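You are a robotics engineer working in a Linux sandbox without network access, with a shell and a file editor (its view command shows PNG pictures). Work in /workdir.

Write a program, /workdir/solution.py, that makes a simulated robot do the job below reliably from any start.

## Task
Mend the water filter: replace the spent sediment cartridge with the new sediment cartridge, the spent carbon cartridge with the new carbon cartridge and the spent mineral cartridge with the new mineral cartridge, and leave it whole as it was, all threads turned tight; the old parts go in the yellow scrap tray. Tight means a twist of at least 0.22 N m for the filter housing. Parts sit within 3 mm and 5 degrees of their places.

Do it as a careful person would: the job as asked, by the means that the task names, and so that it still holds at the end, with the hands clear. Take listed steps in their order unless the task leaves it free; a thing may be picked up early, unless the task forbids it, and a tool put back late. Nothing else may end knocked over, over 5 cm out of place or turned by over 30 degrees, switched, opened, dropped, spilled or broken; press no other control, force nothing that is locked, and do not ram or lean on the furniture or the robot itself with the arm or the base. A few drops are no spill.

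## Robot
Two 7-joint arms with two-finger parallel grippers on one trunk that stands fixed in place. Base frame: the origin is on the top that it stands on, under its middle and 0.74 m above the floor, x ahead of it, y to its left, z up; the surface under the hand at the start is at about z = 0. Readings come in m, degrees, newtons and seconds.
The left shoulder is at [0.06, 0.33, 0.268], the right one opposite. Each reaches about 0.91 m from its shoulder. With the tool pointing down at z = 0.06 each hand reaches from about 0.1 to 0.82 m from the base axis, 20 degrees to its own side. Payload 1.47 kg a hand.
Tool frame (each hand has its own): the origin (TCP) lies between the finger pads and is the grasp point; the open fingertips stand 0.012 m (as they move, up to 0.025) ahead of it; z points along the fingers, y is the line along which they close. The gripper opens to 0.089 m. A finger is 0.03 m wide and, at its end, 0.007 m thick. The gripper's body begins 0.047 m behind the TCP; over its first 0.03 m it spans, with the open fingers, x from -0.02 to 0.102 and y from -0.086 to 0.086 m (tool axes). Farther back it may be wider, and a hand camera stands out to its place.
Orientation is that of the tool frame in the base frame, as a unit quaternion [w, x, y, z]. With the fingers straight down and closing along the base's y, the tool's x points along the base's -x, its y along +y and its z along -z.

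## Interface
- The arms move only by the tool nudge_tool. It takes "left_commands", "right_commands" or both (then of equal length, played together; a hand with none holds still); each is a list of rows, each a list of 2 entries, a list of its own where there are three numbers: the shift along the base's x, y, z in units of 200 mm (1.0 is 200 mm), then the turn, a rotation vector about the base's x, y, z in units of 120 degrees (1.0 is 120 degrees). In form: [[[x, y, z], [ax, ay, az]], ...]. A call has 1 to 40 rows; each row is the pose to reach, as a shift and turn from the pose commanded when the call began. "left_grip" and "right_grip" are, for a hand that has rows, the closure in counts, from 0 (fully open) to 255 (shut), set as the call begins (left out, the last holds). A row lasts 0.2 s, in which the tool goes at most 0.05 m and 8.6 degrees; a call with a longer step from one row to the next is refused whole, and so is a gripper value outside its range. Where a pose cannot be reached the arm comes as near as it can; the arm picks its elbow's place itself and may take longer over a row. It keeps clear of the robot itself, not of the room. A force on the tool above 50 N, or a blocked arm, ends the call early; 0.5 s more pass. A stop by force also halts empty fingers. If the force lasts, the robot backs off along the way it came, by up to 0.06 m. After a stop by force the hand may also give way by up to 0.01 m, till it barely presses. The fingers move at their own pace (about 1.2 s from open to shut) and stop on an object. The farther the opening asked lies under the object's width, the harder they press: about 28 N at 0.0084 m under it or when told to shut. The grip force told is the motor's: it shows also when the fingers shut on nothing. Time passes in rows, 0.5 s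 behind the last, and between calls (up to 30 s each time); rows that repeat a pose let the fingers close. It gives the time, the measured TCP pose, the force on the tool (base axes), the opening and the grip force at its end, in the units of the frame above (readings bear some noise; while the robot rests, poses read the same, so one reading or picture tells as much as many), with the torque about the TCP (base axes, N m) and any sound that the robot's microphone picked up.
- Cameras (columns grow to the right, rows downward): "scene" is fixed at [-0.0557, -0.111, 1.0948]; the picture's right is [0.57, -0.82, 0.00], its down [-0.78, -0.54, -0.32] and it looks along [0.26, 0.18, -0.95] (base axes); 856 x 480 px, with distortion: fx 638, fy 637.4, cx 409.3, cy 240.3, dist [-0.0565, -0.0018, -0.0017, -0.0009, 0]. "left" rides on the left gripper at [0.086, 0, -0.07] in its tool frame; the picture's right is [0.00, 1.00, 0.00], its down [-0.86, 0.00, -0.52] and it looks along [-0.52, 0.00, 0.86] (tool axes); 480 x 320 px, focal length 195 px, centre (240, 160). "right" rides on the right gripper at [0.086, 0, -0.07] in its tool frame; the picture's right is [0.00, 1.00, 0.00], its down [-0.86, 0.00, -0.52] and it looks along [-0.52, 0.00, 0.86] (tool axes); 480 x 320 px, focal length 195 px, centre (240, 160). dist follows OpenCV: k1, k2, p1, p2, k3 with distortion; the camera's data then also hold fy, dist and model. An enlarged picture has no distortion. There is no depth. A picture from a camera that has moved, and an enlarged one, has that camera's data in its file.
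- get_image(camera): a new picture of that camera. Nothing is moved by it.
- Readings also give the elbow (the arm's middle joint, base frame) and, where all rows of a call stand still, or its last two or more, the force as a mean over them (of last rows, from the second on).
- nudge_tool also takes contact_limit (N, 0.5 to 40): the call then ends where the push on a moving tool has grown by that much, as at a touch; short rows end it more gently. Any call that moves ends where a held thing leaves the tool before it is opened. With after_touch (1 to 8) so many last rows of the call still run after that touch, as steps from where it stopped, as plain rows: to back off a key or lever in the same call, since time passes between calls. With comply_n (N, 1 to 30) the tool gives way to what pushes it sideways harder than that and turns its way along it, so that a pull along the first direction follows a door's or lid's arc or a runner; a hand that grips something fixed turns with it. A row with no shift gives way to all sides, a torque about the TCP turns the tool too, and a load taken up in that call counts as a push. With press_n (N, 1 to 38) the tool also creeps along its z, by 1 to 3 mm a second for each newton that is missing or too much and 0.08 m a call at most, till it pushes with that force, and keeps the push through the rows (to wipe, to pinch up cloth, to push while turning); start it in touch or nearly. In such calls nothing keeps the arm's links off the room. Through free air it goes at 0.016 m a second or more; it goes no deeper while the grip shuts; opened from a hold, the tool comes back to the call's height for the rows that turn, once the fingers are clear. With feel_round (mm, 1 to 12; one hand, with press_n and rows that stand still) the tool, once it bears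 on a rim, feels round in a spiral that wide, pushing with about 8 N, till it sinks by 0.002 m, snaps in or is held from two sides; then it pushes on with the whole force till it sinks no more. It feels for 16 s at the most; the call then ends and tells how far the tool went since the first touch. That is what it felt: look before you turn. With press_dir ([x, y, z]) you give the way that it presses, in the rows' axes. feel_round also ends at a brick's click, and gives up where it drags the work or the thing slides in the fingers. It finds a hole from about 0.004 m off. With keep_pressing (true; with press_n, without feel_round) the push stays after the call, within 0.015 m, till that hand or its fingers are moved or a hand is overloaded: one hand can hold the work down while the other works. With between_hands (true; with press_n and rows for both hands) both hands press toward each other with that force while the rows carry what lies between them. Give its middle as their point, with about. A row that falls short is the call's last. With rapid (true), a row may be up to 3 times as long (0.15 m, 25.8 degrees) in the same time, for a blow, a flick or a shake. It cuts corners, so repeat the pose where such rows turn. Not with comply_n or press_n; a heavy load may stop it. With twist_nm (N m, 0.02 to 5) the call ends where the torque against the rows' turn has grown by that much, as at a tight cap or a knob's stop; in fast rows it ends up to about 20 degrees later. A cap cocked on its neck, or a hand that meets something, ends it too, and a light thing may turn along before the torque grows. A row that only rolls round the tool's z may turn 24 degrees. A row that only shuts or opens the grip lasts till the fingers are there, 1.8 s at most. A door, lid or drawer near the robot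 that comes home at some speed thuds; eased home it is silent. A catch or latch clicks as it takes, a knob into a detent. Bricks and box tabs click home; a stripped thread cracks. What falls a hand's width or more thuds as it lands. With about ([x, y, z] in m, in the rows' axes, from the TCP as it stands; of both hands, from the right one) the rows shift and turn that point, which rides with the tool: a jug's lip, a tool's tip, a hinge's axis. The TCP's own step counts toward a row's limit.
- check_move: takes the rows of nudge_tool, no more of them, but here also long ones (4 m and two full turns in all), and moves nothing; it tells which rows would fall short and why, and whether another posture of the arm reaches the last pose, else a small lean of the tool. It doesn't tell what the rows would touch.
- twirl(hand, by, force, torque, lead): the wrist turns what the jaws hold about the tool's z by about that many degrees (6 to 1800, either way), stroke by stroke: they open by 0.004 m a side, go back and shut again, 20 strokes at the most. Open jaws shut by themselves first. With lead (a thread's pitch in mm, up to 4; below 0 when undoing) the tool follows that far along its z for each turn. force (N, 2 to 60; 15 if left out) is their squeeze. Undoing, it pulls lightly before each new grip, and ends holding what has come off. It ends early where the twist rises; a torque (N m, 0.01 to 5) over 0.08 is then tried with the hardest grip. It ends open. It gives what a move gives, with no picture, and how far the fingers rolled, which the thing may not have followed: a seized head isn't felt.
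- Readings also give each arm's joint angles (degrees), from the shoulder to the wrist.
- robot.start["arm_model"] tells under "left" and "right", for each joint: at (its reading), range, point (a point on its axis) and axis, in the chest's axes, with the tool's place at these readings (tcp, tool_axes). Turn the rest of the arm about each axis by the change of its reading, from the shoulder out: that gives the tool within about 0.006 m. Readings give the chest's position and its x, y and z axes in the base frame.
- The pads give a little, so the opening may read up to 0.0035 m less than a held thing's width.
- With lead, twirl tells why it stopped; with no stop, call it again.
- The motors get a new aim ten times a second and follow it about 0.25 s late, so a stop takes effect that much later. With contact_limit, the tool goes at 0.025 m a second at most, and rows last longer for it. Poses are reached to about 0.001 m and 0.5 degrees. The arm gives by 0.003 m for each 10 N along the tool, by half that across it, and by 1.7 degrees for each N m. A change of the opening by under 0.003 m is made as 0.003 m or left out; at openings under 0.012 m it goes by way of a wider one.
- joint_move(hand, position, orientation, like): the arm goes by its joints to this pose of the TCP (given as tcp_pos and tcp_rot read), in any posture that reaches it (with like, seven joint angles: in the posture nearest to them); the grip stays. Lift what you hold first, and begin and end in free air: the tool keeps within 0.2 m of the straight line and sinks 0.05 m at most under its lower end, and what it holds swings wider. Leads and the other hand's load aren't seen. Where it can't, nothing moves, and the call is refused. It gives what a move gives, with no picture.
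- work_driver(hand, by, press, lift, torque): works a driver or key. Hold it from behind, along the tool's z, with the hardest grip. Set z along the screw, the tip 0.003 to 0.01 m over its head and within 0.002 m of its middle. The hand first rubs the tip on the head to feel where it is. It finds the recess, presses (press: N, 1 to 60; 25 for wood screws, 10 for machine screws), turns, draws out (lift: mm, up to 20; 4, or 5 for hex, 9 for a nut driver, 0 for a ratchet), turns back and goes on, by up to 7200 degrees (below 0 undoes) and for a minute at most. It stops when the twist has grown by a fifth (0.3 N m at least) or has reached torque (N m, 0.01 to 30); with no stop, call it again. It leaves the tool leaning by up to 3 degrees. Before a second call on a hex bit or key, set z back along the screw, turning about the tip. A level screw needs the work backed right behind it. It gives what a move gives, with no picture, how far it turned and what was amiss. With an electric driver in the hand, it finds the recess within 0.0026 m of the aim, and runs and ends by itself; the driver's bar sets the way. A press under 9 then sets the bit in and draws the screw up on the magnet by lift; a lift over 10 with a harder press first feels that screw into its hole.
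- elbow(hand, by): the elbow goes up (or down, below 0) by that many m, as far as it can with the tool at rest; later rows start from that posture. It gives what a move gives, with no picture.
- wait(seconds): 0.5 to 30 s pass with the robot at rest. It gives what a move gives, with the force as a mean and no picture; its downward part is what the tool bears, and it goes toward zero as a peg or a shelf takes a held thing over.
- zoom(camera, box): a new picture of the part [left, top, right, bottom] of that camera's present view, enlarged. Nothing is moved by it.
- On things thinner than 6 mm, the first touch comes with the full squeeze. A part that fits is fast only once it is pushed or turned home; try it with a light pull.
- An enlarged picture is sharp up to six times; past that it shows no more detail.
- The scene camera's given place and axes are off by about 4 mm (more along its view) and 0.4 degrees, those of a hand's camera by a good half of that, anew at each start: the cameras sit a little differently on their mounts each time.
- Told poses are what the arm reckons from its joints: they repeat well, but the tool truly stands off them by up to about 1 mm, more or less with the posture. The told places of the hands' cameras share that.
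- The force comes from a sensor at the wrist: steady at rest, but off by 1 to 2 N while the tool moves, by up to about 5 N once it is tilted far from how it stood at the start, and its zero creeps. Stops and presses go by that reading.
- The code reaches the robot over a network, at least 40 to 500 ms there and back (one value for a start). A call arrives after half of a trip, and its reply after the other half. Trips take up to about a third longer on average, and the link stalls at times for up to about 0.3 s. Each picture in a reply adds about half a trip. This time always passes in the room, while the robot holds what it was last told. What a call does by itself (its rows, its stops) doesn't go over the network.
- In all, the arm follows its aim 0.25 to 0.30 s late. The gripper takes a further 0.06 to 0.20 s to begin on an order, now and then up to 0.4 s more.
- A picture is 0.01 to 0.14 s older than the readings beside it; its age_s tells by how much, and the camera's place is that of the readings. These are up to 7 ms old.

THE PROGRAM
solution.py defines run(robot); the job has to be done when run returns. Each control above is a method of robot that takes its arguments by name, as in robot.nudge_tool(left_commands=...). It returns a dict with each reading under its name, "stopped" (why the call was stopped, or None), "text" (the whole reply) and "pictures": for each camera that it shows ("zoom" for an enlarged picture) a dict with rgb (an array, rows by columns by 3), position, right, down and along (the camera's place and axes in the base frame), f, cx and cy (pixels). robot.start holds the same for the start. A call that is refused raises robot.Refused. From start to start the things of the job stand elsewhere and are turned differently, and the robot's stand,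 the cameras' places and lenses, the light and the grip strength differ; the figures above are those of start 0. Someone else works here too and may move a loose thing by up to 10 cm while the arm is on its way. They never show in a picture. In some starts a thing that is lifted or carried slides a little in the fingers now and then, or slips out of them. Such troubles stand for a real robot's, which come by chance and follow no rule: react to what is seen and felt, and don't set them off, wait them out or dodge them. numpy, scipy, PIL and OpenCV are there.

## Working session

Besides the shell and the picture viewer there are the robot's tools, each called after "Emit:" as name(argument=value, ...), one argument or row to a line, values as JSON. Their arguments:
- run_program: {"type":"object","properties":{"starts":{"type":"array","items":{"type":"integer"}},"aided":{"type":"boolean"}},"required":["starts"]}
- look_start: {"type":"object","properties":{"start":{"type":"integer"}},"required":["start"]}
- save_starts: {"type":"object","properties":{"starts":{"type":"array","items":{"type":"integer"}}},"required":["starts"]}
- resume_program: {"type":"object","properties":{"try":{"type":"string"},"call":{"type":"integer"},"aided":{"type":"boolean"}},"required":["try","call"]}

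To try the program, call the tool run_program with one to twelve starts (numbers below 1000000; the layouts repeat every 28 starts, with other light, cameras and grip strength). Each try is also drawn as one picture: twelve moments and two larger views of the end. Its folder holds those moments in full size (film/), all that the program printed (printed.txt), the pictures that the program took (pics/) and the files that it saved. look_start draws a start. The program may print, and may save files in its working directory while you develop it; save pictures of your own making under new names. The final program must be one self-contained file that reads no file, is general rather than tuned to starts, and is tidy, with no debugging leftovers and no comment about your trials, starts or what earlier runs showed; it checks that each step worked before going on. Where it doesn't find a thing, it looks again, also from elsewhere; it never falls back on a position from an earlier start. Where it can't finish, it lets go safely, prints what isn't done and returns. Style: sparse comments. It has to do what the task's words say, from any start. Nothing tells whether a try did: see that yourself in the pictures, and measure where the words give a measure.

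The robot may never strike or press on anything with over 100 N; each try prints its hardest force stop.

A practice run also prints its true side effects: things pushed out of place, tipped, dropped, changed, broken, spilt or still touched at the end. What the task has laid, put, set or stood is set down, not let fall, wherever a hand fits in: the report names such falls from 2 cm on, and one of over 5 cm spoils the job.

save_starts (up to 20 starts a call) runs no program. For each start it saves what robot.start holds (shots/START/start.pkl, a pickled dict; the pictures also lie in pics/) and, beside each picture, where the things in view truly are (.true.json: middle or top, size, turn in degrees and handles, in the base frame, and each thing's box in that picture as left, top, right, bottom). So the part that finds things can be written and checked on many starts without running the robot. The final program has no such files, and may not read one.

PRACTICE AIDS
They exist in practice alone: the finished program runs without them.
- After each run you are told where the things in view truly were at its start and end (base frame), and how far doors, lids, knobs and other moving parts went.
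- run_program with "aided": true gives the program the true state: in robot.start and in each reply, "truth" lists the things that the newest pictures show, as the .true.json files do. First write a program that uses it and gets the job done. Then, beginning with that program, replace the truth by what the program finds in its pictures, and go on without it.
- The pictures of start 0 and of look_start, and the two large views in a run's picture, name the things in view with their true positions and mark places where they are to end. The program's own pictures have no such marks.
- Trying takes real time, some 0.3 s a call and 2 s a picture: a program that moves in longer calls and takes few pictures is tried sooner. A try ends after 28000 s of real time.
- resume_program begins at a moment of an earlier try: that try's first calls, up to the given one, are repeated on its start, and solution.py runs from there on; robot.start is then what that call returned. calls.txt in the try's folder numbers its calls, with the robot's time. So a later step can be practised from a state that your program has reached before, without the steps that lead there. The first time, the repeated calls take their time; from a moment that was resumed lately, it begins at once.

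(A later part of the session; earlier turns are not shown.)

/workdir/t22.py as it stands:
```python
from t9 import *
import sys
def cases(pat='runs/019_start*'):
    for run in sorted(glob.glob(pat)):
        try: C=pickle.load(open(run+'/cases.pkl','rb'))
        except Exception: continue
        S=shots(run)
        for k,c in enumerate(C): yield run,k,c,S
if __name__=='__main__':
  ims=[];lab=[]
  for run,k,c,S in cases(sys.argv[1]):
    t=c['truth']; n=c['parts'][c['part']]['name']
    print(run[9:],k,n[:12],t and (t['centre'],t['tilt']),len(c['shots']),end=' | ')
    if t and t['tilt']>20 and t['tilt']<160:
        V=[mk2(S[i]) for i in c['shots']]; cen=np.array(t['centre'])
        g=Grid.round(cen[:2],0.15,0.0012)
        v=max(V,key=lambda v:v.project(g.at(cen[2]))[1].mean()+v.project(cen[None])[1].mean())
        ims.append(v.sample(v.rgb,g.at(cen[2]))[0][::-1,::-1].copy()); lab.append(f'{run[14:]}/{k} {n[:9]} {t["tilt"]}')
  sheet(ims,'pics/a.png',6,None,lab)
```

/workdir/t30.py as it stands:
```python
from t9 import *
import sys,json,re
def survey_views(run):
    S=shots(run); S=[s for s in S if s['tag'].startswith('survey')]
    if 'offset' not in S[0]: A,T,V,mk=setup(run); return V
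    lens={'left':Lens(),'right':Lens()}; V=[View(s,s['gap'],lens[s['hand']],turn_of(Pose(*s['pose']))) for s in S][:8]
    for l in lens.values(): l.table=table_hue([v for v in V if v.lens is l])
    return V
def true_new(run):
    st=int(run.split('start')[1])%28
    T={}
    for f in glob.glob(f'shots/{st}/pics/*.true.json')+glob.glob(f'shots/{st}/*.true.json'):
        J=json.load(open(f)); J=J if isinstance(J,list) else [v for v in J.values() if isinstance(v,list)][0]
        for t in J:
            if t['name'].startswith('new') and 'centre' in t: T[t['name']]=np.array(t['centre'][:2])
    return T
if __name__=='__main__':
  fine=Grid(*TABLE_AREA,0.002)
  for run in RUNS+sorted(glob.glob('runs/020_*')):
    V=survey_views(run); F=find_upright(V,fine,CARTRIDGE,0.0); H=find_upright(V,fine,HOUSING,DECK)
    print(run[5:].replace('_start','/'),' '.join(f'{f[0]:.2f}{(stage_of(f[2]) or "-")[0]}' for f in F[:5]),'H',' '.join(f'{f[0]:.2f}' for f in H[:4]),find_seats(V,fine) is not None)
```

```bash
cd /workdir && cat src/e_job.py
```

```text
# ---------------------------------------------------------------- the job

# axis runs from foot to top of a part that lies, and is None where it stands.
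Goal = namedtuple("Goal", "kind xy foot cost axis", defaults=(0.0, None))
TABLE_AREA = ((-0.06, -0.8), (0.68, 0.62))
STATIONS = ((0.30, 0.33, 90, 270), (0.32, 0.06, 60, 210))
SPARE_STATIONS = ((0.48, 0.18, 100, 230), (0.22, 0.14, 130, 200))
TOP_BOX, HELD_BOX = [150, 90, 330, 230], [150, 165, 330, 305]
LOOK_DROP = 0.078
CARRY_FOOT = 0.2
LOWEST_GRASP = 0.0305
THREAD_RISE, THREAD_TURN, THREAD_Z = 0.006, 670.0, 0.145
SNUG, TIGHT = 0.27, 0.34


class Failed(Exception):
    pass


class Lost(Exception):
    """The part is not where it should be, or no longer in the fingers."""


class Part:
    def __init__(self, name, shape, xy, foot, colour=None):
        self.name, self.shape, self.xy, self.foot, self.colour = name, shape, np.array(xy), foot, colour
        self.axis = None
        self.threaded = self.tight = self.seated = self.missing = False

    @property
    def top(self):
        if self.axis is None:
            return self.foot + self.shape.height
        return self.foot + 2 * self.shape.radius + abs(self.axis[2]) * self.shape.height / 2

    @property
    def wide(self):
        return 2 * self.shape.radius + 0.022

    def post(self):
        half = 0.0 if self.axis is None else self.axis[:2] * (self.shape.height / 2 - 0.01)
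        return Post(self.xy - half, self.xy + half, self.shape.radius, self.top)

    def stands_on(self, seat):
        return self.axis is None and dist(self.xy, seat) < 0.007


def tool_poses(hand, shape, hold, goal):
    """The poses of the tool at which a part that is held so is at the goal."""
    if goal.axis is None:
        centre = np.append(goal.xy, goal.foot + shape.height / 2)
        turns = [(hand.aim(goal.xy, 0.0, twist).yaw, 0.0) for twist in range(75, 301, 15)]
    else:
        centre = np.append(goal.xy, goal.foot + shape.radius)
        turns = [(hand.usable_yaw(goal.xy, angle_of(sign * goal.axis)), sign * lean_of(goal.axis)) for sign in (1.0, -1.0)]
    arm = [hold.offset, 0.0, hold.rise - shape.height / 2]
    return [Pose(centre + Rotation.from_euler("ZY", [yaw, lean], degrees=True).apply(arm), yaw, hold.pitch + lean)
            for yaw, lean in turns if -50.0 < hold.pitch + lean < 67.0]


def lying_hold(shape, axis, sign, pitch, inset):
    """The hold on a lying part, with the hand's camera toward its foot (sign 1) or its top (sign -1)."""
    return Hold(pitch - sign * lean_of(axis), shape.height - inset, -sign * (LOWEST_GRASP - shape.radius))


class Job:
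    def __init__(self, robot):
        self.robot = robot
        self.left, self.right = self.hands = Hand(robot, "left"), Hand(robot, "right")
        self.hand = self.held = None
        self.parts, self.views, self.barred, self.blocked, self.shoved = [], [], [], [], []

    # ------------------------------------------------------------ the room

    def use(self, hand):
        for other in self.hands:
            if other is not hand:
                other.rest()
        self.hand = hand

    def look_round(self, hand, stations):
        self.use(hand)
        views = []
        for x, y, first, second in stations:
            if hand.travel(pose(x, y * hand.side, 0.37, first * hand.side)):
                views.append(hand.look())
                hand.roll(second * hand.side, None)
                views.append(hand.look())
        if views and hand.lens.table is None:
            hand.lens.table = table_hue(views)
        self.views += views

    def survey(self):
        for hand in reversed(self.hands):
            hand.move(at_height(hand.pose, 0.4))
        fine, self.map = Grid(*TABLE_AREA, 0.002), Grid(*TABLE_AREA, 0.005)
        for stations in (STATIONS, SPARE_STATIONS):
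            for hand in self.hands:
                self.look_round(hand, stations)
            caps = find_upright(self.views, fine, HOUSING, DECK)[:4]
            calibrated = all([hand.lens.calibrated or self.calibrate(hand, caps) for hand in reversed(self.hands)])
            self.seats, self.tray = find_seats(self.views, fine) if calibrated else None, find_tray(self.views, self.map)
            unseen = ["the filter"] * (self.seats is None) + ["the tray"] * int(tray_score(self.views, *self.tray) < 0.5)
            if not unseen:
                self.map_walls()
                new = self.find_new(fine)
                unseen = [f"the new {stage} cartridge" for stage in STAGES if stage not in new]
            if not unseen:
                break
        else:
            raise Failed("cannot see " + ", ".join(unseen))
        self.new = [new[stage] for stage in STAGES]
        self.spent = [Part(f"spent {stage} cartridge", CARTRIDGE, xy, DECK) for stage, xy in zip(STAGES, self.seats)]
        self.housings = [Part(f"{stage} housing", HOUSING, xy, DECK) for stage, xy in zip(STAGES, self.seats)]
        for housing in self.housings:
            housing.threaded = True
        self.parts = self.housings + self.spent + self.new
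        self.map_filter()
        self.map_clutter()

    def calibrate(self, hand, caps):
        """Two looks at a cap from opposite sides show how the camera sits on its mount."""
        self.use(hand)
        top = DECK + HOUSING.height
        for score, xy, _ in sorted(caps, key=lambda cap: hand.radius(cap[1]) - cap[0]):
            start = hand.aim(xy, top + LOOK_DROP, 90.0)
            if score < 0.25 or hand.radius(xy) > 0.62 or not hand.travel(start):
                continue
            first = fit_top(hand.look(TOP_BOX), xy, top, HOUSING, 0.022)
            hand.roll(start.yaw + 180.0 * hand.side, None)
            second = fit_top(hand.look(TOP_BOX), xy, top, HOUSING, 0.022)
            if min(first[0], second[0]) > 0.4:
                hand.lens.offset = turn_of(start).inv().apply([*(second[1] - first[1]) / 2, 0.0])
                hand.lens.calibrated = True
                return True
        return False

    def find_new(self, grid):
        """The new cartridges by stage; what is doubtful from afar gets a look from near."""
        new = {}
        for score, xy, colour in find_upright(self.views, grid, CARTRIDGE, 0.0)[:7]:
            if score < 0.7 and len(new) < len(STAGES):
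                closer = find_upright(self.views_over(xy), Grid.round(xy, 0.05, 0.002), CARTRIDGE, 0.0)
                score, xy, colour = closer[0] if closer else (score, xy, colour)
            stage = stage_of(colour)
            if score >= 0.7 and stage and stage not in new:
                new[stage] = Part(f"new {stage} cartridge", CARTRIDGE, xy, 0.0, colour)
        return new

    def map_walls(self):
        """Walls may stand half a metre to the right of the filter and behind it; the forearm needs room beside the elbow."""
        self.wall, behind = min(y for _, y in self.seats) - 0.51, self.seats[0][0] + 0.45
        self.fixed = MAST + [Post(hand.column, hand.column, 0.065, 0.4) for hand in self.hands]
        self.fixed += [Post((-2.0, self.wall - 1.0), (2.0, self.wall - 1.0), 1.02, 2.0),
                       Post((behind + 1.0, -2.0), (behind + 1.0, 2.0), 1.02, 2.0)]
        self.right.side_room = max(0.02, self.right.column[1] - self.wall - 0.16)

    def map_filter(self):
        first, _, last = self.seats
        row = (last - first) / dist(last, first)
        back, tap = np.array([-row[1], row[0]]), last + 0.075 * row
        self.deck = Post(first - 0.015 * row, last + 0.055 * row, 0.062, DECK)
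        self.filter = [self.deck, Post(tap + 0.03 * back, tap - 0.045 * back, 0.006, 0.177)]
        self.filter += [Post(seat, seat, 0.036, DECK + 0.015) for seat in self.seats]

    def map_clutter(self):
        explained = self.room_at(self.map.xy, self.posts()) < 0.03
        explained |= np.linalg.norm(self.map.xy - self.tray[0], axis=-1) < 0.11
        bare = cover_votes(self.views, self.map.at(0.0))[0]
        clutter = ndimage.binary_opening((bare < 0.3) & ~explained, iterations=2)
        inside, outside = (ndimage.distance_transform_edt(mask) * self.map.step for mask in (clutter, ~clutter))
        self.clutter_gap = outside - inside

    def posts(self, *but):
        middle, angle = self.tray
        corners = [middle + i * TRAY_HALF[0] * heading(angle) + j * TRAY_HALF[1] * heading(angle + 90.0)
                   for i, j in ((1, 1), (1, -1), (-1, -1), (-1, 1))]
        rims = [Post(a, b, 0.004, TRAY_RIM) for a, b in zip(corners, corners[1:] + corners[:1])]
        return self.fixed + self.filter + rims + [part.post() for part in self.parts if part not in but and not part.missing]

    @staticmethod
    def room_at(xy, posts):
        return np.min([beside(xy, post) for post in posts], axis=0)

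    def free_room(self, xy, part):
        """How far the places are from all else; a lying part keeps room for the hand round it."""
        lying = [o.post()._replace(radius=0.1) for o in self.parts if o is not part and o.axis is not None]
        return np.minimum(self.room_at(xy, self.posts(part) + lying), self.map.value(self.clutter_gap, xy))

    def in_tray_axes(self, xy):
        middle, angle = self.tray
        return np.array([heading(angle), heading(angle + 90.0)]) @ (xy - middle)

    def tray_margin(self, xy):
        return np.min(TRAY_HALF - np.abs(self.in_tray_axes(xy)))

    def level(self, xy):
        if self.tray_margin(xy) > 0.0:
            return TRAY_FLOOR
        return DECK if beside(xy, self.deck) < -0.005 else 0.0

    def scrapped(self, part):
        flat = part.axis is None or abs(part.axis[2]) < 0.2
        return flat and self.tray_margin(part.xy) > 0.015 and part.foot < 0.02

    # ------------------------------------------------------------ planning

    def unblocked(self, goals):
        return [goal for goal in goals if all(dist(goal.xy, xy) > 0.025 for xy in self.blocked)]

    def table_goals(self, part, near, radius):
        xy = self.map.xy[::4, ::4].reshape(-1, 2)
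        xy = xy[(xy[:, 0] > 0.05) & (xy[:, 0] < 0.58) & (np.linalg.norm(xy - near, axis=1) < 0.6)]
        room = self.free_room(xy, part) - radius
        cramp = np.max([0.3 - np.linalg.norm(xy - hand.column, axis=1) for hand in self.hands], axis=0)
        cost = 0.05 * np.linalg.norm(xy - near, axis=1) + 0.3 * np.maximum(0.075 - room, 0.0) + 0.05 * np.maximum(cramp, 0.0)
        goals = []
        for i in np.argsort(cost):
            if room[i] > 0.025 and self.tray_margin(xy[i]) < 0.0 and all(dist(xy[i], g.xy) > 0.05 for g in goals):
                goals.append(Goal("table", xy[i], 0.0, cost[i]))
        return self.unblocked(goals)[:14]

    def tray_goals(self, part):
        middle, angle = self.tray
        along, across = lying_axes([angle, angle + 90.0])
        spots = [(a * along + b * across, None) for a, b in product((-0.066, 0.0, 0.066), (-0.029, 0.029))]
        if part.axis is not None:
            spots += [(a * along, sign * axis) for a, sign, axis in product((-0.045, 0.045), (1.0, -1.0), (along, across))]
        others, goals = [other.post() for other in self.parts if other is not part], []
        for offset, axis in spots:
            body = middle + offset[:2] + np.outer((-0.04, 0.0, 0.04), np.zeros(2) if axis is None else axis[:2])
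            if self.room_at(body, others).min() > part.shape.radius + 0.009:
                goals.append(Goal("tray", body[1], TRAY_FLOOR, 0.0, axis))
        return self.unblocked(goals)

    def layovers(self, part):
        """Open places where the part can be laid so that a hand can then stand it up."""
        shape, goals = part.shape, []
        stands = self.table_goals(part, part.xy, shape.radius)
        spots = self.table_goals(part, part.xy, shape.height / 2 - 0.015)
        axes = lying_axes(np.arange(0.0, 360.0, 30.0))
        for hand, pitch in product(self.hands, (45.0, 58.0)):
            hold = lying_hold(shape, axes[0], 1.0, pitch, 0.015)
            standing = self.best_place(hand, part, hold, stands)[0]
            for goal in (spot._replace(axis=axis) for spot in spots for axis in axes):
                goals.append(goal._replace(cost=-standing - self.best_place(hand, part, hold, [goal])[0]))
        return sorted((goal for goal in goals if goal.cost < np.inf), key=lambda goal: goal.cost)[:40]

    def rate(self, hand, part, p, foot, gap):
        """How good a pose is for taking or leaving the part; minus infinity if it will not do."""
        other = min(o.radius(p.pos) for o in self.hands if o is not hand)
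        strain = max(hand.strain(p), hand.strain(raised(p, CARRY_FOOT - foot)))
        barred = any(h is hand and abs(q.pitch - p.pitch) < 6 and dist(q.pos[:2], p.pos[:2]) < 0.02 and abs(q.yaw - p.yaw) < 20
                     for h, q in self.barred)
        if barred or other < 0.17 or strain == np.inf:
            return -np.inf
        points = gripper_points(p, gap)
        covered = [o for o in self.parts if part.shape is HOUSING and o.stands_on(p.pos[:2])]
        room = clearance(points, self.posts(part, *covered))
        depth = 0.01 - self.map.value(self.clutter_gap, points[:, :2])
        risk = np.max(np.where(depth > 0.0, np.minimum(0.06 + 4.0 * depth, 0.28) - points[:, 2], 0.0), initial=0.0)
        if room < 0.002 or (risk > 0.07 and part.axis is not None):
            return -np.inf
        twist = hand.side * (p.yaw - hand.bearing(p.pos))
        awkward = strain + 3e-5 * abs(twist - 180.0) + 0.15 * max(0.0, 0.34 - other) + 0.0004 * abs(p.pitch)
        return min(room, 0.02) - 0.15 * risk - awkward

    def best_place(self, hand, part, hold, goals):
        """Score, pose and goal of the best way to have the part on one of the goals."""
        options = ((self.rate(hand, part, p, goal.foot, part.wide) - goal.cost, p, goal)
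                   for goal in goals for p in tool_poses(hand, part.shape, hold, goal))
        return max(options, key=lambda option: option[0], default=(-np.inf, None, None))

    def grasps(self, hand, part, xy):
        """Score, pose and hold of the ways to take the part at this place."""
        shape = part.shape
        if part.axis is None:
            pitches = (0.0,) if part.threaded else (0.0, -12.0, -22.0, 15.0)
            holds = [(Hold(pitch, shape.height - shape.depth, 0.0), None) for pitch in pitches]
        else:
            tops = (part.axis,) if shape is HOUSING else (part.axis, -part.axis)
            insets = (0.02, 0.055, 0.095) if shape is HOUSING else (0.02, 0.05)
            ways = [*product((1.0,), (45.0, 58.0), (0.015, 0.03)), *product((1.0, -1.0), (-25.0, 0.0, 22.0), insets)]
            holds = [(lying_hold(shape, top, *way), top) for top in tops for way in ways]
        for hold, axis in holds:
            score, p, _ = self.best_place(hand, part, hold, [Goal("table", xy, part.foot, 0.0, axis)])
            if score > -np.inf:
                yield score, p, hold

    def reachable(self, hand, p, foot):
        high = raised(p, CARRY_FOOT - foot)
        if hand.postures(high) and hand.reaches(p) and hand.reaches(high):
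< truncated lines 294-454 >
... loose = other.axis is None and other.foot == 0.0 and beside(other.xy, part.post()) < 0.085
            if loose and self.plan(other, self.table_goals(other, other.xy, other.shape.radius)):
                return self.carry(other, list, other.xy)
        self.shove(part)

    def shoves(self, part):
        """Score, hand, first and last pose of the pushes, from behind or on its back, that give a lying part room."""
        radius, body = part.shape.radius, part.xy + np.outer((-0.04, 0.0, 0.04), part.axis[:2])
        for turn, (behind, far) in product(range(0, 360, 90), ((True, 0.1), (True, 0.05), (False, 0.05))):
            way = heading(angle_of(part.axis) + turn)
            back = 0.02 + (radius if turn % 180 else part.shape.height / 2) if behind else 0.01
            tip = np.append(part.xy - back * way, part.top - (1.4 * radius if behind else 0.006))
            moved = way * (far - 0.008 if behind else far / 2)
            room = [self.free_room(body + share * moved, part).min() for share in np.linspace(0.0, 1.0, 5)]
            if min(room[1:]) < min(room[0], radius) - 0.005 or any(dist(tip, t) < 0.012 and way @ w > 0.9 for t, w in self.shoved):
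                continue
            gain = min(room[-1], 0.1) + 0.1 * any(any(self.grasps(hand, part, part.xy + moved)) for hand in self.hands)
            for hand, spin, pitch in product(self.hands, range(0, 360, 15 if behind else 180), (-25.0, 0.0, 20.0, 40.0, 55.0)):
                p = pose(*tip, hand.usable_yaw(tip, angle_of(way) + spin), pitch)
                path = [p._replace(pos=tip - turn_of(p).apply([0.0, 0.0, 0.025]) + [*(s * way), 0.0]) for s in (0.0, far / 2, far)]
                score = min(self.rate(hand, part, q, part.foot, 0.0) for q in path)
                if score > -np.inf:
                    yield score + gain + 0.04 * behind, hand, path[0], path[-1], (tip, way)

    def shove(self, part):
        for _, hand, start, end, push in sorted(self.shoves(part), key=lambda option: -option[0])[:20]:
            self.use(hand)
            if self.reachable(hand, start, part.foot) and hand.travel(at_height(start, HOVER)):
                self.shoved.append(push)
                hand.grip(0.0)
                if hand.feel_down(start, 4.0) > 0.001:
                    hand.move(raised(hand.pose, -0.0015))
                hand.move(at_height(end, hand.pose.pos[2]), contact_limit=14.0)
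                hand.move(at_height(hand.pose, HOVER))
                raise Lost(part)
        raise Failed(f"no way to take the {part.name}")

    # ------------------------------------------------------------ threads

    @staticmethod
    def stroke(hand):
        return sorted(hand.aim(hand.pose.pos, 0.0, twist).yaw for twist in (55.0, 305.0))

    def unscrew(self, hand, housing):
        i = self.housings.index(housing)
        if self.spent[i].stands_on(self.seats[i]):
            self.seats[i] = self.spent[i].xy = housing.xy
        low, high = self.stroke(hand)
        for count in range(1, 8):
            hand.roll(low, 0.068)
            unloaded = hand.read("wrist_force")[2]
            hand.roll(high, 0.0)
            self.check_hold(hand, housing)
            if count * (high - low) > THREAD_TURN:
                rest = hand.pose
                hand.play([raised(rest, 0.005)] * 2)
                self.check_hold(hand, housing)
                if hand.measured().pos[2] > rest.pos[2] + 0.003 and hand.read("wrist_force")[2] > unloaded - 3.5:
                    housing.threaded = False
                    return
                hand.play([rest])
        raise Failed(f"the {housing.name} does not come off")

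    def screw(self, housing, seat):
        hand = min(self.hands, key=lambda h: h.strain(h.aim(seat, THREAD_Z, 180.0)) + 0.02 * h.radius(seat) - 0.003 * (h is self.hand))
        self.use(hand)
        grasp = hand.aim(seat, THREAD_Z + THREAD_RISE / 2, 180.0 + 125.0 * hand.side)
        if not self.reach_round(hand, housing, grasp):
            return
        low, high = self.stroke(hand)
        force, torque = hand.read("wrist_force"), hand.read("ft_torque")[2]
        turned, twist, limit = 0.0, 0.0, 2 * THREAD_TURN
        housing.threaded = True
        for _ in range(60):
            if hand.pose.yaw < low + 25.0:
                hand.roll(high, 0.068)
            start = hand.pose.yaw
            if turned < 30.0:
                hand.roll(start - 45.0, 0.0, step=8.0, twist_nm=0.3)
            elif turned < THREAD_TURN - 10.0 and twist < 0.15:
                hand.roll(max(low, start - THREAD_TURN + turned), 0.0, twist_nm=0.3)
            else:
                # The filter stands loose on the table, so the hand gives way to side forces while it tightens.
                give = np.clip(0.00015 * (hand.read("wrist_force") - force) * [1.0, 1.0, 0.0], -0.0015, 0.0015)
                hand.roll(start - np.clip((TIGHT + 0.07 - twist) / 0.025, 1.5, 15.0), 0.0, step=4.0, shift=give)
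            self.check_hold(hand, housing)
            turned, twist = turned + start - hand.pose.yaw, hand.read("ft_torque")[2] - torque
            if twist > 0.15:
                limit = min(limit, turned + (6.0 if twist > SNUG else 25.0))
            if twist > TIGHT or turned > limit:
                break
        housing.foot = DECK
        hand.grip(housing.wide)
        hand.move(at_height(hand.pose, housing.top + LOOK_DROP))
        self.spot(hand, housing)
        housing.tight = twist > SNUG and dist(housing.xy, seat) < 0.006 and turned > 0.5 * THREAD_TURN

    # ------------------------------------------------------------ finding things again

    def go_over(self, xy, z, twist):
        """Brings the better placed hand as near over the place as it comes with ease; False if it does not."""
        hand = min(self.hands, key=lambda h: h.radius(xy) - 0.5 * min(h.side_room, 0.3) - 0.05 * (h is self.hand))
        self.use(hand)
        for least in (0.3, 0.38, 0.46):
            over = hand.column + np.clip(hand.radius(xy), least, 0.52) * heading(hand.bearing(xy))
            goal = hand.aim(np.maximum(over, (0.14, self.wall + 0.17)), z, twist)
            if hand.strain(goal) < np.inf and hand.travel(goal):
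                return True
        return False

    def views_over(self, xy):
        views = []
        if self.go_over(xy, 0.33, 80.0):
            for twist in (80.0, 180.0, 280.0):
                self.hand.roll(self.hand.aim(self.hand.pose.pos, 0.0, twist).yaw, FULL_GAP)
                views.append(self.hand.look())
        return views

    def study(self, part, xy, foot, axis):
        """Looks at a lying part from beyond both of its ends; its place, level and axis, or None if it is none."""
        shape = part.shape
        centre, views = np.append(xy, foot + shape.radius), []
        for sign in (1.0, -1.0):
            if self.go_over(xy + sign * 0.12 * heading(angle_of(axis)), 0.28, 180.0):
                hand = self.hand
                twist = hand.side * (angle_of(xy - hand.pose.pos[:2]) - hand.bearing(hand.pose.pos)) % 360.0
                hand.roll(hand.aim(hand.pose.pos, 0.0, np.clip(twist, 35.0, 325.0)).yaw, FULL_GAP)
                u, v = np.clip(hand.look().project(centre)[0], (90, 60), (390, 260)).astype(int).tolist()
                views.append(hand.look([u - 90, v - 60, u + 90, v + 60]))
        score, centre, axis = fit_lying(views, self.views, centre, axis, shape, part.colour) if views else (0.0, centre, axis)
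        if score < (0.4 if shape is HOUSING else 0.35):
            return None
        xy, foot = centre[:2], centre[2] - shape.radius
        if abs(axis[2]) < 0.12 and foot < self.level(xy) + 0.007:
            foot, axis = self.level(xy), lying_axes([angle_of(axis)])[0]
        return xy, foot, axis

    def covered(self, part):
        return part.shape is CARTRIDGE and any(h.stands_on(part.xy) and not h.missing for h in self.housings)

    def candidates(self, views, near, part):
        """Score, place, level and axis of whatever in the views could be this part, best first."""
        shape, found = part.shape, []
        twins = [o for o in self.parts if o is not part and o.shape is shape and not o.missing]

        def consider(score, xy, foot, axis):
            apart = all(beside(xy, o.post()) > 0.0 or foot > o.top - 0.01 for o in twins)
            if apart and self.map.value(self.clutter_gap, xy)[0] > -0.02:
                found.append((score, xy, foot, axis))

        for level in (0.0, DECK + THREAD_RISE * (shape is HOUSING), DECK + COLLAR):
            for score, xy, colour in find_upright(views, Grid.round(near, 0.26, 0.002), shape, level):
                if score > 0.6 and (self.level(xy) == DECK) == (level > 0.0):
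                    consider(score - unlike(colour, part), xy, max(level, self.level(xy)), None)
        for under in (o for o in self.housings if o.threaded and dist(o.xy, near) < 0.26):
            for score, xy, colour in find_upright(views, Grid.round(under.xy, 0.07, 0.002), shape, under.top):
                if score > 0.7 and dist(xy, under.xy) < 0.03:
                    consider(score - unlike(colour, part), xy, under.top, None)
        if all(score < 0.95 for score, *_ in found):
            places, posts = Grid.round(near, 0.26, 0.004).xy.reshape(-1, 2), self.posts(part)
            places = np.array([[*xy, self.level(xy)] for xy in places[self.map.value(self.clutter_gap, places) > -0.015]])
            for score, centre, axis in find_lying(views, self.views, places, shape, part.colour):
                core = centre + np.outer(np.linspace(-0.025, 0.025, 5), axis)
                if clearance(core, posts) > shape.radius - 0.015:
                    consider(1.8 * score, centre[:2], centre[2] - shape.radius, axis)
            if shape is HOUSING:
                score, centre, axis = find_hanging(views, self.views, self.seats[self.housings.index(part)])
                if score > 0.36:
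                    consider(1.8 * score, centre[:2], centre[2] - shape.radius, axis)
        return sorted((c for c in found if c[0] > 0.4), key=lambda c: -c[0])

    def search(self, part, views):
        """Looks for the part round its last place, and then over the whole table."""
        others = np.array(list(product((0.2, 0.42), np.arange(self.wall + 0.2, 0.55, 0.22))))
        for i, near in enumerate([part.xy, *sorted(others, key=lambda xy: dist(xy, part.xy))]):
            views = self.views_over(near) if i else views
            for _, xy, foot, axis in self.candidates(views, near, part)[:3] if views else []:
                place = (xy, foot, axis) if axis is None or foot > 0.1 else self.study(part, xy, foot, axis)
                if place:
                    (part.xy, part.foot, part.axis), part.missing = place, False
                    return
        if part not in self.spent:
            raise Failed(f"cannot find the {part.name}")

    def follow_filter(self, views):
        """Where the views show the filter in a new place, the seats and what stands on them go along."""
        capped = [i for i, housing in enumerate(self.housings) if housing.threaded]
        found = find_upright(views, Grid.round(self.seats[1], 0.26, 0.002), HOUSING, DECK)[:len(capped)]
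        caps = sorted((xy for score, xy, _ in found if score > 0.6), key=lambda xy: xy @ (self.seats[2] - self.seats[0]))
        if len(caps) < max(2, len(capped)):
            return
        step, first = np.polyfit(capped, caps, 1)
        seats = [first + i * step for i in range(len(STAGES))]
        if abs(np.linalg.norm(step) - SEAT_SPACING) < 0.005 and max(map(dist, seats, self.seats)) > 0.007:
            for part, xy in [(p, new) for p in self.parts for old, new in zip(self.seats, seats) if p.stands_on(old)]:
                part.xy = xy
            self.seats = seats
            self.map_filter()

    def recover(self, lost):
        """Clears the hand, finds the part again, and checks the filter and a cartridge on its open seat."""
        hand = self.hand
        hand.play([hand.pose], gap=lost.wide)
        hand.move(at_height(hand.pose, max(HOVER, hand.pose.pos[2])), step=0.02)
        views = self.views_over(self.seats[1])
        self.follow_filter(views)
        if not lost.threaded:
            lost.missing, lost.seated, self.blocked = True, False, []
            more = self.views_over(lost.xy)
            if more:
                self.follow_tray(more)
            self.search(lost, views + more)
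        for part in self.new:
            if views and part.seated and not self.covered(part):
                found = find_upright(views, Grid.round(part.xy, 0.05, 0.002), CARTRIDGE, DECK)
                part.seated = any(score > 0.6 and dist(xy, part.xy) < 0.007 for score, xy, _ in found)

    # ------------------------------------------------------------ the steps

    def step(self, i):
        """Does the next thing that this stage needs; False once it needs nothing."""
        housing, spent, new, seat = self.housings[i], self.spent[i], self.new[i], self.seats[i]
        closed = housing.stands_on(seat)
        if (housing.foot > 0.0 or housing.axis is not None) and not new.seated:
            self.carry(housing, list, seat)
        elif not (spent.missing or self.scrapped(spent)):
            self.carry(spent, lambda: self.tray_goals(spent), self.tray[0])
        elif not new.seated:
            self.carry(new, lambda: [Goal("seat", seat, DECK)], seat)
        elif not closed or (housing.threaded and not housing.tight):
            self.carry(housing, lambda: [Goal("seat", seat, DECK + THREAD_RISE)], seat)
        elif not housing.tight:
            self.screw(housing, seat)
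        else:
            return False
        return True

    def mend(self, i):
        for _ in range(36):
            try:
                if not self.step(i):
                    return
            except Lost as lost:
                self.recover(*lost.args)
        raise Failed(f"the {STAGES[i]} stage keeps going wrong")

    def let_go(self):
        if self.held is not None:
            self.hand.feel_down(at_height(self.hand.pose, 0.03), 4.0)
        for hand in self.hands:
            hand.grip(hand.gap + 0.02)
            hand.rest()

    def undone(self):
        if not self.parts:
            return ["no cartridge is replaced"]
        return ([f"the {part.name} is not in the tray" for part in self.spent if part.missing or not self.scrapped(part)]
                + [f"the {part.name} is not in its place" for part in self.new if not part.seated]
                + [f"the {part.name} is not tightened on a new cartridge" for part in self.housings if not part.tight])


def run(robot):
    job = Job(robot)
    try:
        job.survey()
        for i in range(len(STAGES)):
            job.mend(i)
    except (Failed, robot.Refused) as reason:
        print("Stopped:", reason)
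    job.let_go()
    print("Not done: " + "; ".join(job.undone()) if job.undone() else "The filter is mended.")
```

```bash
cd /workdir && sed -n 288,460p src/e_job.py
```

```text
            if score > -np.inf:
                yield score, p, hold

    def reachable(self, hand, p, foot):
        high = raised(p, CARRY_FOOT - foot)
        if hand.postures(high) and hand.reaches(p) and hand.reaches(high):
            return True
        self.barred.append((hand, p))
        return False

    def plan(self, part, goals):
        """The hand, grasp and hold that bring the part to one of the goals, or None."""
        for _ in range(25 if goals else 0):
            plans = []
            for hand in self.hands:
                for score, grasp, hold in self.grasps(hand, part, part.xy):
                    more, place, goal = self.best_place(hand, part, hold, goals)
                    plans.append((score + more + 0.001 * hand.side, hand, grasp, hold, place, goal))
            score, hand, grasp, hold, place, goal = max(plans, key=lambda plan: plan[0], default=(-np.inf,) * 6)
            if score == -np.inf:
                break
            self.use(hand)
            if self.reachable(hand, grasp, part.foot) and self.reachable(hand, place, goal.foot):
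                return hand, grasp, hold
        return None

    def choices(self, part, goals, near, sure):
        """Lists of goals, the most wanted first. Only a part whose hold is sure goes on a seat."""
        yield [goal for goal in goals() if sure or goal.kind != "seat"]
        yield self.table_goals(part, near, part.shape.radius)
        if part.axis is not None:
            yield self.layovers(part)

    # ------------------------------------------------------------ handling

    def spot(self, hand, part):
        """Measures where the standing part under the hand is."""
        view = hand.look(TOP_BOX)
        score, xy = fit_top(view, part.xy, part.top, part.shape)
        if score < (0.42 if part.shape is HOUSING else 0.6):
            raise Lost(part)
        part.xy, part.colour = xy, top_face([view], xy, part.top)[0]

    def reach_round(self, hand, part, grasp):
        """Brings the open fingers round the part; False if the arm does not get over it."""
        if not hand.travel(at_height(grasp, max(HOVER, part.top + LOOK_DROP))):
            self.barred.append((hand, grasp))
            return False
        hand.move(at_height(grasp, part.top + LOOK_DROP if part.axis is None else HOVER), gap=part.wide)
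        if part.axis is None:
            self.spot(hand, part)
            grasp = pose(*part.xy, grasp.pos[2], grasp.yaw, grasp.pitch)
            hand.move(at_height(grasp, part.top + 0.04))
        if hand.feel_down(grasp, 5.0) > 0.005:
            self.barred.append((hand, grasp))
            raise Lost(part)
        return True

    def check_hold(self, hand, part):
        if hand.slipped or not -0.014 < hand.gap - 2 * part.shape.radius < 0.004:
            part.xy, self.held = hand.pose.pos[:2], None
            raise Lost(part)

    def carry(self, part, goals, near):
        """Takes the part to one of the goals, or else to a better place on the table."""
        sure = part.axis is None
        plan = next(filter(None, (self.plan(part, choice) for choice in self.choices(part, goals, near, sure))), None)
        if not plan:
            return self.make_room(part)
        hand, grasp, hold = plan
        if not self.reach_round(hand, part, at_height(grasp, THREAD_Z) if part.threaded else grasp):
            return
        if part.threaded:
            self.unscrew(hand, part)
        hand.grip(0.0)
        self.check_hold(hand, part)
        self.held, high = part, grasp.pos[2] + CARRY_FOOT - min(part.foot, 0.09)
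        first_top = top_height(hand.look(HELD_BOX), hand.pose, part.shape) if sure else np.nan
        for _ in range(10):
            hand.move(at_height(hand.pose, high), step=0.025)
            self.check_hold(hand, part)
            places = (self.best_place(hand, part, hold, choice) for choice in self.choices(part, goals, near, sure))
            _, place, goal = next((option for option in places if option[0] > -np.inf), (None,) * 3)
            if place is None:
                break
            above = raised(place, CARRY_FOOT - goal.foot)
            arrived, high = hand.swing(above), above.pos[2]
            self.check_hold(hand, part)
            if not arrived:
                self.barred.append((hand, place))
                continue
            view = hand.look()
            shown = fit_hold(view, hand.pose, part.shape, hold) if sure else hold
            if shown != hold:
                hold, sure, first_top = shown, False, np.nan
                high += 0.02
            elif self.looks_free(view, goal):
                if self.set_down(hand, part, place, goal, first_top):
                    return self.release(hand, part, goal, sure)
                goals = list if goal.kind == "seat" else goals
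        raise Failed(f"no place for the {part.name}")

    def looks_free(self, view, goal):
        if goal.kind == "seat" or abs(self.hand.pose.pitch) > 25.0 or goal.axis is not None:
            return True
        if goal.kind == "tray":
            return not self.follow_tray([view])
        if cover_votes([view], Grid.round(goal.xy, 0.035, 0.005).at(0.0))[0].mean() > 0.6:
            return True
        self.blocked.append(goal.xy)
        return False

    def follow_tray(self, views):
        """Whether the views show the tray in a new place; what is in it goes along."""
        middle, angle = find_tray(views, Grid.round(self.tray[0], 0.28, 0.005))
        if tray_score(views, middle, angle) < max(0.3, tray_score(views, *self.tray) + 0.08):
            return False
        angle = self.tray[1] + wrap(2 * (angle - self.tray[1])) / 2
        for part in filter(self.scrapped, self.spent):
            a, b = self.in_tray_axes(part.xy)
            part.xy = middle + a * heading(angle) + b * heading(angle + 90.0)
        self.tray = middle, angle
        return True

    def set_down(self, hand, part, place, goal, first_top):
        """Lowers the part until it bears; an early touch counts only if it has slid that far in the fingers."""
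        def bears():
            self.check_hold(hand, part)
            early = hand.pose.pos[2] - place.pos[2]
            if early < (0.004 if goal.kind == "seat" else 0.02):
                return True
            return abs(first_top - top_height(hand.look(HELD_BOX), hand.pose, part.shape) - early) < 0.004

        below = raised(place, -0.008 if goal.kind == "seat" else -0.018)
        hand.move(raised(hand.pose, -0.03))
        self.check_hold(hand, part)
        hand.feel_down(below, 4.0)
        if goal.kind != "seat":
            if bears():
                return True
            self.blocked.append(goal.xy)
            return False
        self.check_hold(hand, part)
        if hand.pose.pos[2] > place.pos[2] + 0.002:
            hand.move(below, contact_limit=13.0)
        if bears():
            return True
        hand.play([hand.pose] * 5, press_n=10.0, feel_round=5.0, press_dir=[0.0, 0.0, -1.0])
        hand.pose = hand.measured()
        return bears()

    def release(self, hand, part, goal, sure):
        part.xy, part.foot, part.axis = goal.xy, goal.foot, goal.axis
        hand.grip(part.wide)
        self.held = None
        hand.move(at_height(hand.pose, part.top + LOOK_DROP))
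        if not sure:
            raise Lost(part)
        self.spot(hand, part)
        part.seated = goal.kind == "seat" and dist(part.xy, goal.xy) < 0.005

    def make_room(self, part):
        """Moves a loose neighbour away from a lying part that no hand can take, or else shoves it into the open."""
        if part.axis is None:
            raise Failed(f"no way to take the {part.name}")
        for other in sorted(self.parts, key=lambda o: dist(o.xy, part.xy)):
            loose = other.axis is None and other.foot == 0.0 and beside(other.xy, part.post()) < 0.085
            if loose and self.plan(other, self.table_goals(other, other.xy, other.shape.radius)):
                return self.carry(other, list, other.xy)
        self.shove(part)

    def shoves(self, part):
        """Score, hand, first and last pose of the pushes, from behind or on its back, that give a lying part room."""
```

```bash
cd /workdir && cat src/z_dev.py src/z_drop.py ev.sh t46.py t38.py; ls; ls tries | tail -30
```

```text
# ================= DEV
import pickle, traceback, time
LOG=open('log.txt','w')
def log(*a): print(*a,file=LOG,flush=True)
class Spy:
    def __init__(s,robot):
        s.r=robot; s.shots=[]; s.job=None; s.elbow=0; s.count=0; s.tag=''; s.t=0; s.drops=[]
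    def __getattr__(s,k):
        if k in('nudge_tool','joint_move'): return lambda **kw: s.move(k,kw)
        if k in('get_image','zoom'): return lambda **kw: s.shot(k,kw)
        return getattr(s.r,k)
    def shot(s,k,kw):
        r=getattr(s.r,k)(**kw); p=dict(list(r['pictures'].values())[0]); h=getattr(s.job,kw['camera'])
        tag='/'.join(f.name for f in traceback.extract_stack()[-7:-3] if f.name not in('run','mend','_run','look','wrapped'))
        p.update(hand=h.name,tag=tag,pose=tuple(h.pose),gap=h.gap,truth=r.get('truth',[]),offset=h.lens.offset.copy(),table=h.lens.table,time=s.t); s.shots.append(p)
        log('  shot',len(s.shots)-1,tag); return r
    def move(s,f,kw):
        h=kw.get('hand') or ('left' if 'left_commands' in kw else 'right')
        try: r=getattr(s.r,f)(**kw)
        except s.r.Refused as e: log('REFUSED',f,h,np.round(kw.get('position',0),3),np.round(kw.get('like',0)),e); raise
        s.elbow=min(s.elbow,r['right_elbow'][1]); s.t=r['time_s']
        extra=[l for l in r['text'].split('\n') if not l.startswith(('left','right','time_s','chest','head pan','hand'))]
        log(f"  {r['time_s']} {h[0]} n={len(kw.get(h+'_commands',[]))} p={r[h+'_tcp_pos']} F={r[h+'_wrist_force']} Tz={r[h+'_ft_torque'][2]} g={r[h+'_finger_gap']} el={r[h+'_elbow'][1]} q={np.round(r[h+'_joint angles']).astype(int)}",{k:v for k,v in kw.items() if 'comm' not in k and f=='nudge_tool'} or '',r['stopped'] or '',' | '.join(extra)[:200])
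        if r['stopped'] and ('left the tool' in r['stopped'] or 'blocked' in r['stopped']): print('EVENT',r['time_s'],h,'slip' if 'left the tool' in r['stopped'] else 'blocked',end='; ')
        return hook(s,f,h,kw,r)
def hook(s,f,h,kw,r): return r
def show(v):
    if isinstance(v,Part): return f'<{v.name} {np.round(v.xy,4)} {v.foot:.3f} {None if v.axis is None else v.axis.round(2)}>'
    if isinstance(v,Hand): return v.name
    if isinstance(v,(tuple,list)): return '('+','.join(show(x) for x in v[:4])+')'
    if isinstance(v,np.ndarray): return str(v.round(4))
    if isinstance(v,(float,np.floating)): return f'{v:.4f}'
    return type(v).__name__ if isinstance(v,(View,Grid,Job)) or callable(v) else str(v)
def trace(owner,name):
    f=owner[name] if isinstance(owner,dict) else getattr(owner,name)
    def wrapped(*a,**k):
        t=time.process_time()
        try: out=f(*a,**k)
        except Exception as e: log(name.upper(),show(a[1:]),'raised',repr(e)[:60]); raise
        log(name.upper(),show(a[1:]),'->',show(out),f'{time.process_time()-t:.1f}s')
        if name=='fit_hold' and out!=a[3]: print('EVENT hold',np.round(out,3).tolist(),end='; ')
        return out
    owner.__setitem__(name,wrapped) if isinstance(owner,dict) else setattr(owner,name,wrapped)
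for n in 'plan spot looks_free set_down release unscrew screw candidates search recover calibrate follow_filter study make_room shove follow_tray'.split(): trace(Job,n)
for n in 'fit_top top_height find_tray find_seats fit_hold'.split(): trace(globals(),n)
trace(Hand,'feel_down')
_run=run; _init=Job.__init__
def run(robot):
    spy=Spy(robot)
    def init(self,r): spy.job=self; _init(self,r)
    Job.__init__=init
    try: _run(spy)
    except Exception: print(traceback.format_exc()[-900:])
    finally:
        print('elbow',spy.elbow,'time',spy.t); pickle.dump(spy.shots,open('shots.pkl','wb'))

# ---- practice: let things fall on purpose, and spoil remembered places
RNG=None; STATE={'n':0,'armed':False,'drops':0}
P_DROP,P_MOVE,P_BASE,T_MAX,SEED=0.55,0.08,0.04,1200,1
_swing=Hand.swing; _carry=Job.carry
def swing(self,goal):
    job=self.robot.job
    if job.held is not None and STATE['armed'] and self is job.hand:
        STATE['armed']=False; part=job.held
        f=np.clip(RNG.uniform(-0.1,1.2),0,1); a=self.pose
        mid=Pose(a.pos+(goal.pos-a.pos)*f,a.yaw+(goal.yaw-a.yaw)*f,a.pitch)
        if _swing(self,mid):
            d=(goal.pos-a.pos); d=d/np.linalg.norm(d)*RNG.choice([0,0.005,0.012,0.025])
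            rows=[Pose(mid.pos+d*k,mid.yaw,mid.pitch) for k in (1,2,3,4)]
            self.play(rows,gap=self.gap+0.007); self.play([self.pose],gap=0.0)
            self.reply=dict(self.reply,stopped='the held thing left the tool'); STATE['drops']+=1
            log('DROPPED',part.name,mid.pos.round(3)); return False
        elif self.slipped: return False
    return _swing(self,goal)
def carry(self,part,goals,near):
    global RNG
    if RNG is None: RNG=np.random.default_rng(int(1e4*abs(self.robot.start['right_tcp_pos'][0]))+SEED)
    if self.robot.t>T_MAX: P=0
    else: P=1
    STATE['armed']=all(p.axis is None or self.scrapped(p) for p in self.parts) and RNG.random()<P*P_DROP and STATE.get('last') is not part
    if STATE['armed']: STATE['last']=part
    if part.axis is None and part.foot==0 and RNG.random()<P*P_MOVE:
        part.xy=part.xy+RNG.uniform(0.02,0.1)*heading(RNG.uniform(0,360)); log('SPOILT',part.name)
    elif part.threaded and RNG.random()<P*P_BASE:
        d=RNG.uniform(0.02,0.06)*heading(RNG.uniform(0,360)); log('SPOILT base',d); print('base',end='; ')
        for p in [p for p in self.parts if any(p.stands_on(s) for s in self.seats)]: p.xy=p.xy+d
        self.seats=[s+d for s in self.seats]; self.map_filter()
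    return _carry(self,part,goals,near)
_search=Job.search; _cand=Job.candidates; CASES=[]
def true_of(self,part,n):
    T=[t for s in self.robot.shots[-n:] for t in s['truth'] if 'centre' in t and (t['name']==part.name or 'housing' in t['name'] and 'housing' in part.name)]
    T=[t for t in T if not any(o is not part and o.shape is part.shape and dist(t['centre'][:2],o.xy)<0.01 and t['tilt']<3 for o in self.parts)]
    return T[-1] if T else None
def cand(self,views,near,part):
    F=_cand(self,views,near,part); t=true_of(self,part,len(views)); n=len(self.robot.shots)
    CASES.append(dict(shots=list(range(n-len(views),n)),part=self.parts.index(part),parts=[dict(vars(p),shape=p.shape is HOUSING) for p in self.parts],seats=list(self.seats),tray=tuple(self.tray),truth=t,low=near,high=near))
    pickle.dump(CASES,open('cases.pkl','wb')); return F
def search(self,part,views):
    n=len(self.robot.shots)-len(views)
    try: _search(self,part,views)
    finally:
        t=true_of(self,part,len(self.robot.shots)-n)
        ok=bool(t and not part.missing and dist(part.xy,t['centre'][:2])<0.008 and (part.axis is None)==(abs(t['tilt']-90)>72))
        log('TRUTH',t)
        if not ok: print(round(self.robot.t),part.name[:9],t and round(t['tilt']),f"BAD {t and t['centre']}",end='; ')
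        elif part.axis is not None: print('L',end='')
Hand.swing=swing; Job.carry=carry; Job.candidates=cand; Job.search=search
#!/bin/bash
# ev.sh run from to
grep -n "^[A-Z]\|left the tool" runs/$1/log.txt | grep -v "FIT_TOP\|TOP_H\|CALIB\|FIND_\|FOLLOW.*\(None\|False\)\|LOOKS.*True\|RECOVER\|SEARCH\|PLAN.*None 0\|:SPOT.*None 0\|RELEASE\|MAKE_R" | sed -E 's/<<run_path>[^>]*>//; s/\(0.02[0-9]+,0.1[0-9]+,0.01[0-9]+,\([0-9.,]+\)\),?//; s/(PLAN \(<[^>]*>).*(\) -> )/\1\2/; s/\(View,View,View\),//; s/([0-9]\.[0-9]{3})[0-9]/\1/g; s/\.000([,)])/\1/g; s/ +/ /g; s/ cartridge//; s/ [0-9.]+s$//' | awk -F: -v a=${2:-0} -v b=${3:-99999} '$1>=a && $1<=b' | cut -c1-${4:-200}
from t38 import *
import re
for r in sorted(glob.glob('runs/02[2-4]_*')):
    L=open(r+'/log.txt').read().split('\n')
    if not any(re.match('FOLLOW_TRAY.*True',l) for l in L): continue
    S=shots(r); cur=None; k=0
    for i,l in enumerate(L):
        if l.startswith('  shot'): k=int(l.split()[1])
        m=re.match(r'FIND_TRAY.*\(\[(.*?)\],(\S+?)\)',l)
        if m:
            e=(np.array(m[1].split(),float),float(m[2])); cur=cur or e
            if 'True' in L[i+1] and 'FOLLOW' in L[i+1]:
                T=[t for s in S[:k+1] for t in s['truth'] if t['name']=='yellow scrap tray' and 'centre' in t][-1]
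                f=lambda e:f"{1000*dist(e[0],T['centre'][:2]):.0f}/{abs(wrap(2*(e[1]-T['yaw']-90))/2):.0f}"
                print(r[5:8]+r[-3:],k,f(cur),'->',f(e),end=' | '); cur=e
from t32 import *
import t32
def job_for(run):
    S=[s for s in shots(run) if s['tag'].startswith('survey')][:8]; allS=shots(run)
    lens={'left':Lens(),'right':Lens()}
    for h in lens: lens[h].offset=[s for s in allS if s['hand']==h][-1]['offset']
    V=[View(s,s['gap'],lens[s['hand']],turn_of(Pose(*s['pose']))) for s in S]
    for l in lens.values(): l.table=table_hue([v for v in V if v.lens is l])
    j=Job(R()); j.look_round=lambda h,st: j.views.extend(V if h is j.left and st is STATIONS else [])
    for h in j.hands: h.move=lambda *a,**k:True; h.rest=lambda:None
    j.views_over=lambda xy:[]; j.calibrate=lambda *a:True
    j.survey(); return j
if __name__=='__main__':
  J={}; seen=[]
  for run,k,c,S in cases(sys.argv[1]):
    t=c['truth']
    if not t or abs(t['tilt']-90)>10 or t['centre'][2]<0 or any(dist(t['centre'],s)<0.006 for s in seen): continue
    seen.append(t['centre'])
    if run not in J:
        try: J[run]=job_for(run)
        except Exception as e: print(run,repr(e)); continue
    j=J[run]; part=load(j,c); j.map_filter(); j.barred=[]; j.shoved=[]
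    part.xy=np.array(t['centre'][:2]); part.foot=j.level(part.xy); part.axis=lying_axes([t['yaw']+90])[0]; part.missing=False
    if any(any(j.grasps(h,part,part.xy)) for h in j.hands): continue
    t0=time.time(); O=sorted(j.shoves(part),key=lambda o:-o[0])
    print(run[5:],k,part.name[:12],part.xy,part.axis.round(1),len(O),f'{time.time()-t0:.0f}s',*[f'{o[0]:.2f} {o[1].name} tip {o[4][0].round(3)} way {o[4][1].round(1)} far {dist(o[2].pos,o[3].pos):.2f} p{o[2].pitch}' for o in O[:1]])
__pycache__
b1.py
b2.py
b3.py
bench.pkl
build.sh
data
ds.py
ev.sh
exp_lib.py
layouts.txt
mont.py
pics
runs
shots
solution.py
src
src_v1
src_v2
start0
t1.py
t2.py
t20.py
t21.py
t22.py
t23.py
t24.py
t25.py
t26.py
t27.py
t28.py
t3.py
t30.py
t31.py
t32.py
t33.py
t34.py
t35.py
t36.py
t37.py
t38.py
t39.py
t4.py
t40.py
t41.py
t42.py
t43.py
t44.py
t45.py
t46.py
t5.py
t6.py
t7.py
t8.py
t9.py
vis_util.pyls: cannot access 'tries': No such file or directory
```

```bash
cd /workdir && cat t32.py | head -60; cat t41.py; ls runs | tail -30
```

```text
from t22 import *
from t30 import survey_views
START=pickle.load(open(sorted(glob.glob('shots/*/start.pkl'))[0],'rb'))
class R:
    start=START
    class Refused(Exception): pass
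    def check_move(s,**k): return {'text':''}
def job_for(run):
    V=survey_views(run); j=Job(R()); j.look_round=lambda h,st: j.views.extend(V if h is j.left and st is STATIONS else [])
    for h in j.hands: h.move=lambda *a,**k:True; h.rest=lambda:None
    j.views_over=lambda xy:[]
    j.survey(); return j
def load(j,c):
    for p,d in zip(j.parts,c['parts']):
        for k,v in d.items():
            if k not in('shape','top','wide'): setattr(p,k,v)
    j.seats=c['seats']; j.tray=c['tray']; return j.parts[c['part']]
if __name__=='__main__':
  J={}
  for run,k,c,S in cases(sys.argv[1]):
    if len(c['shots'])>3: continue
    if run not in J: J[run]=job_for(run)
    j=J[run]; part=load(j,c); V=[mk2(S[i]) for i in c['shots']]; t=c['truth']; t0=time.time()
    F=j.candidates(V,(c['low']+c['high'])/2,part)
    good=lambda f:t and dist(f[1],t['centre'][:2])<0.012 and (f[3] is None)==(abs(t['tilt']-90)>70)
    g=max([f[0] for f in F if good(f)],default=-1); b=max([f for f in F if not good(f) and not (t and dist(f[1],t['centre'][:2])<0.03 and f[3] is not None and t['tilt']>20)],key=lambda f:f[0],default=(-1,np.zeros(2),0,None))
    if not t or t['tilt']%180==0: continue
    print(run[14:],k,part.name[:12],t and t['tilt'],f'{g:.2f} / {b[0]:.2f}',b[1].round(2),'' if g>max(b[0],0.4) else 'BAD',f'{time.time()-t0:.0f}s',end=' ')
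    G=[f for f in F if good(f)]
    if G:
        _,part.xy,part.foot,part.axis=G[0]; part.missing=False
        if abs(part.axis[2])<0.15: part.foot=j.level(part.xy); part.axis=lying_axes([angle_of(part.axis)])[0]
        t0=time.time(); goals=(lambda:j.tray_goals(part)) if part in j.spent else list; j.barred=[]
        for r,ch in enumerate(j.choices(part,goals,part.xy,False)):
            pl=j.plan(part,ch)
            if pl: print('rank',r,pl[0].name,'pitch',round(pl[1].pitch),np.round(pl[2],3),end=' '); break
        else:
            j.carry=lambda o,*a:print('move',o.name,end=' ')
            for h in j.hands: h.travel=lambda p,h=h:print('roll',h.name,p.pos.round(2),round(p.pitch),end=' ') or 1/0
            try: j.make_room(part)
            except Exception as e: print(repr(e)[:20],end=' ')
        print(f'{time.time()-t0:.0f}s',end='')
    print()
from t38 import *
for spec in sys.argv[1:]:
    r,kk=spec.split(':')
    for run,k,c,S in cases('runs/'+r):
        if str(k) not in kk.split(','): continue
        j=job_for(run); part=load(j,c); j.map_filter(); t=c['truth']; V=[mk2(S[i]) for i in c['shots']]
        F=j.candidates(V,(c['low']+c['high'])/2,part)
        print(r,k,t and (t['centre'],t['tilt']))
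        for f in F[:3]: print('   ',round(f[0],2),f[1].round(3),round(f[2],3),f[3] if f[3] is None else f[3].round(2))
        if F:
            _,part.xy,part.foot,part.axis=F[0]; part.missing=False
            pl=j.plan(part,j.table_goals(part,part.xy,part.shape.radius)); print('    plan',pl and (pl[0].name,pl[1],np.round(pl[2],3)))
022_start126
022_start127
022_start128
022_start129
022_start130
022_start131
023_start100
023_start121
023_start128
023_start132
023_start133
023_start134
023_start135
023_start136
023_start137
023_start138
023_start139
023_start140
024_start100
024_start133
024_start134
024_start136
024_start137
024_start140
024_start141
024_start142
024_start143
024_start144
024_start145
024_start146
```

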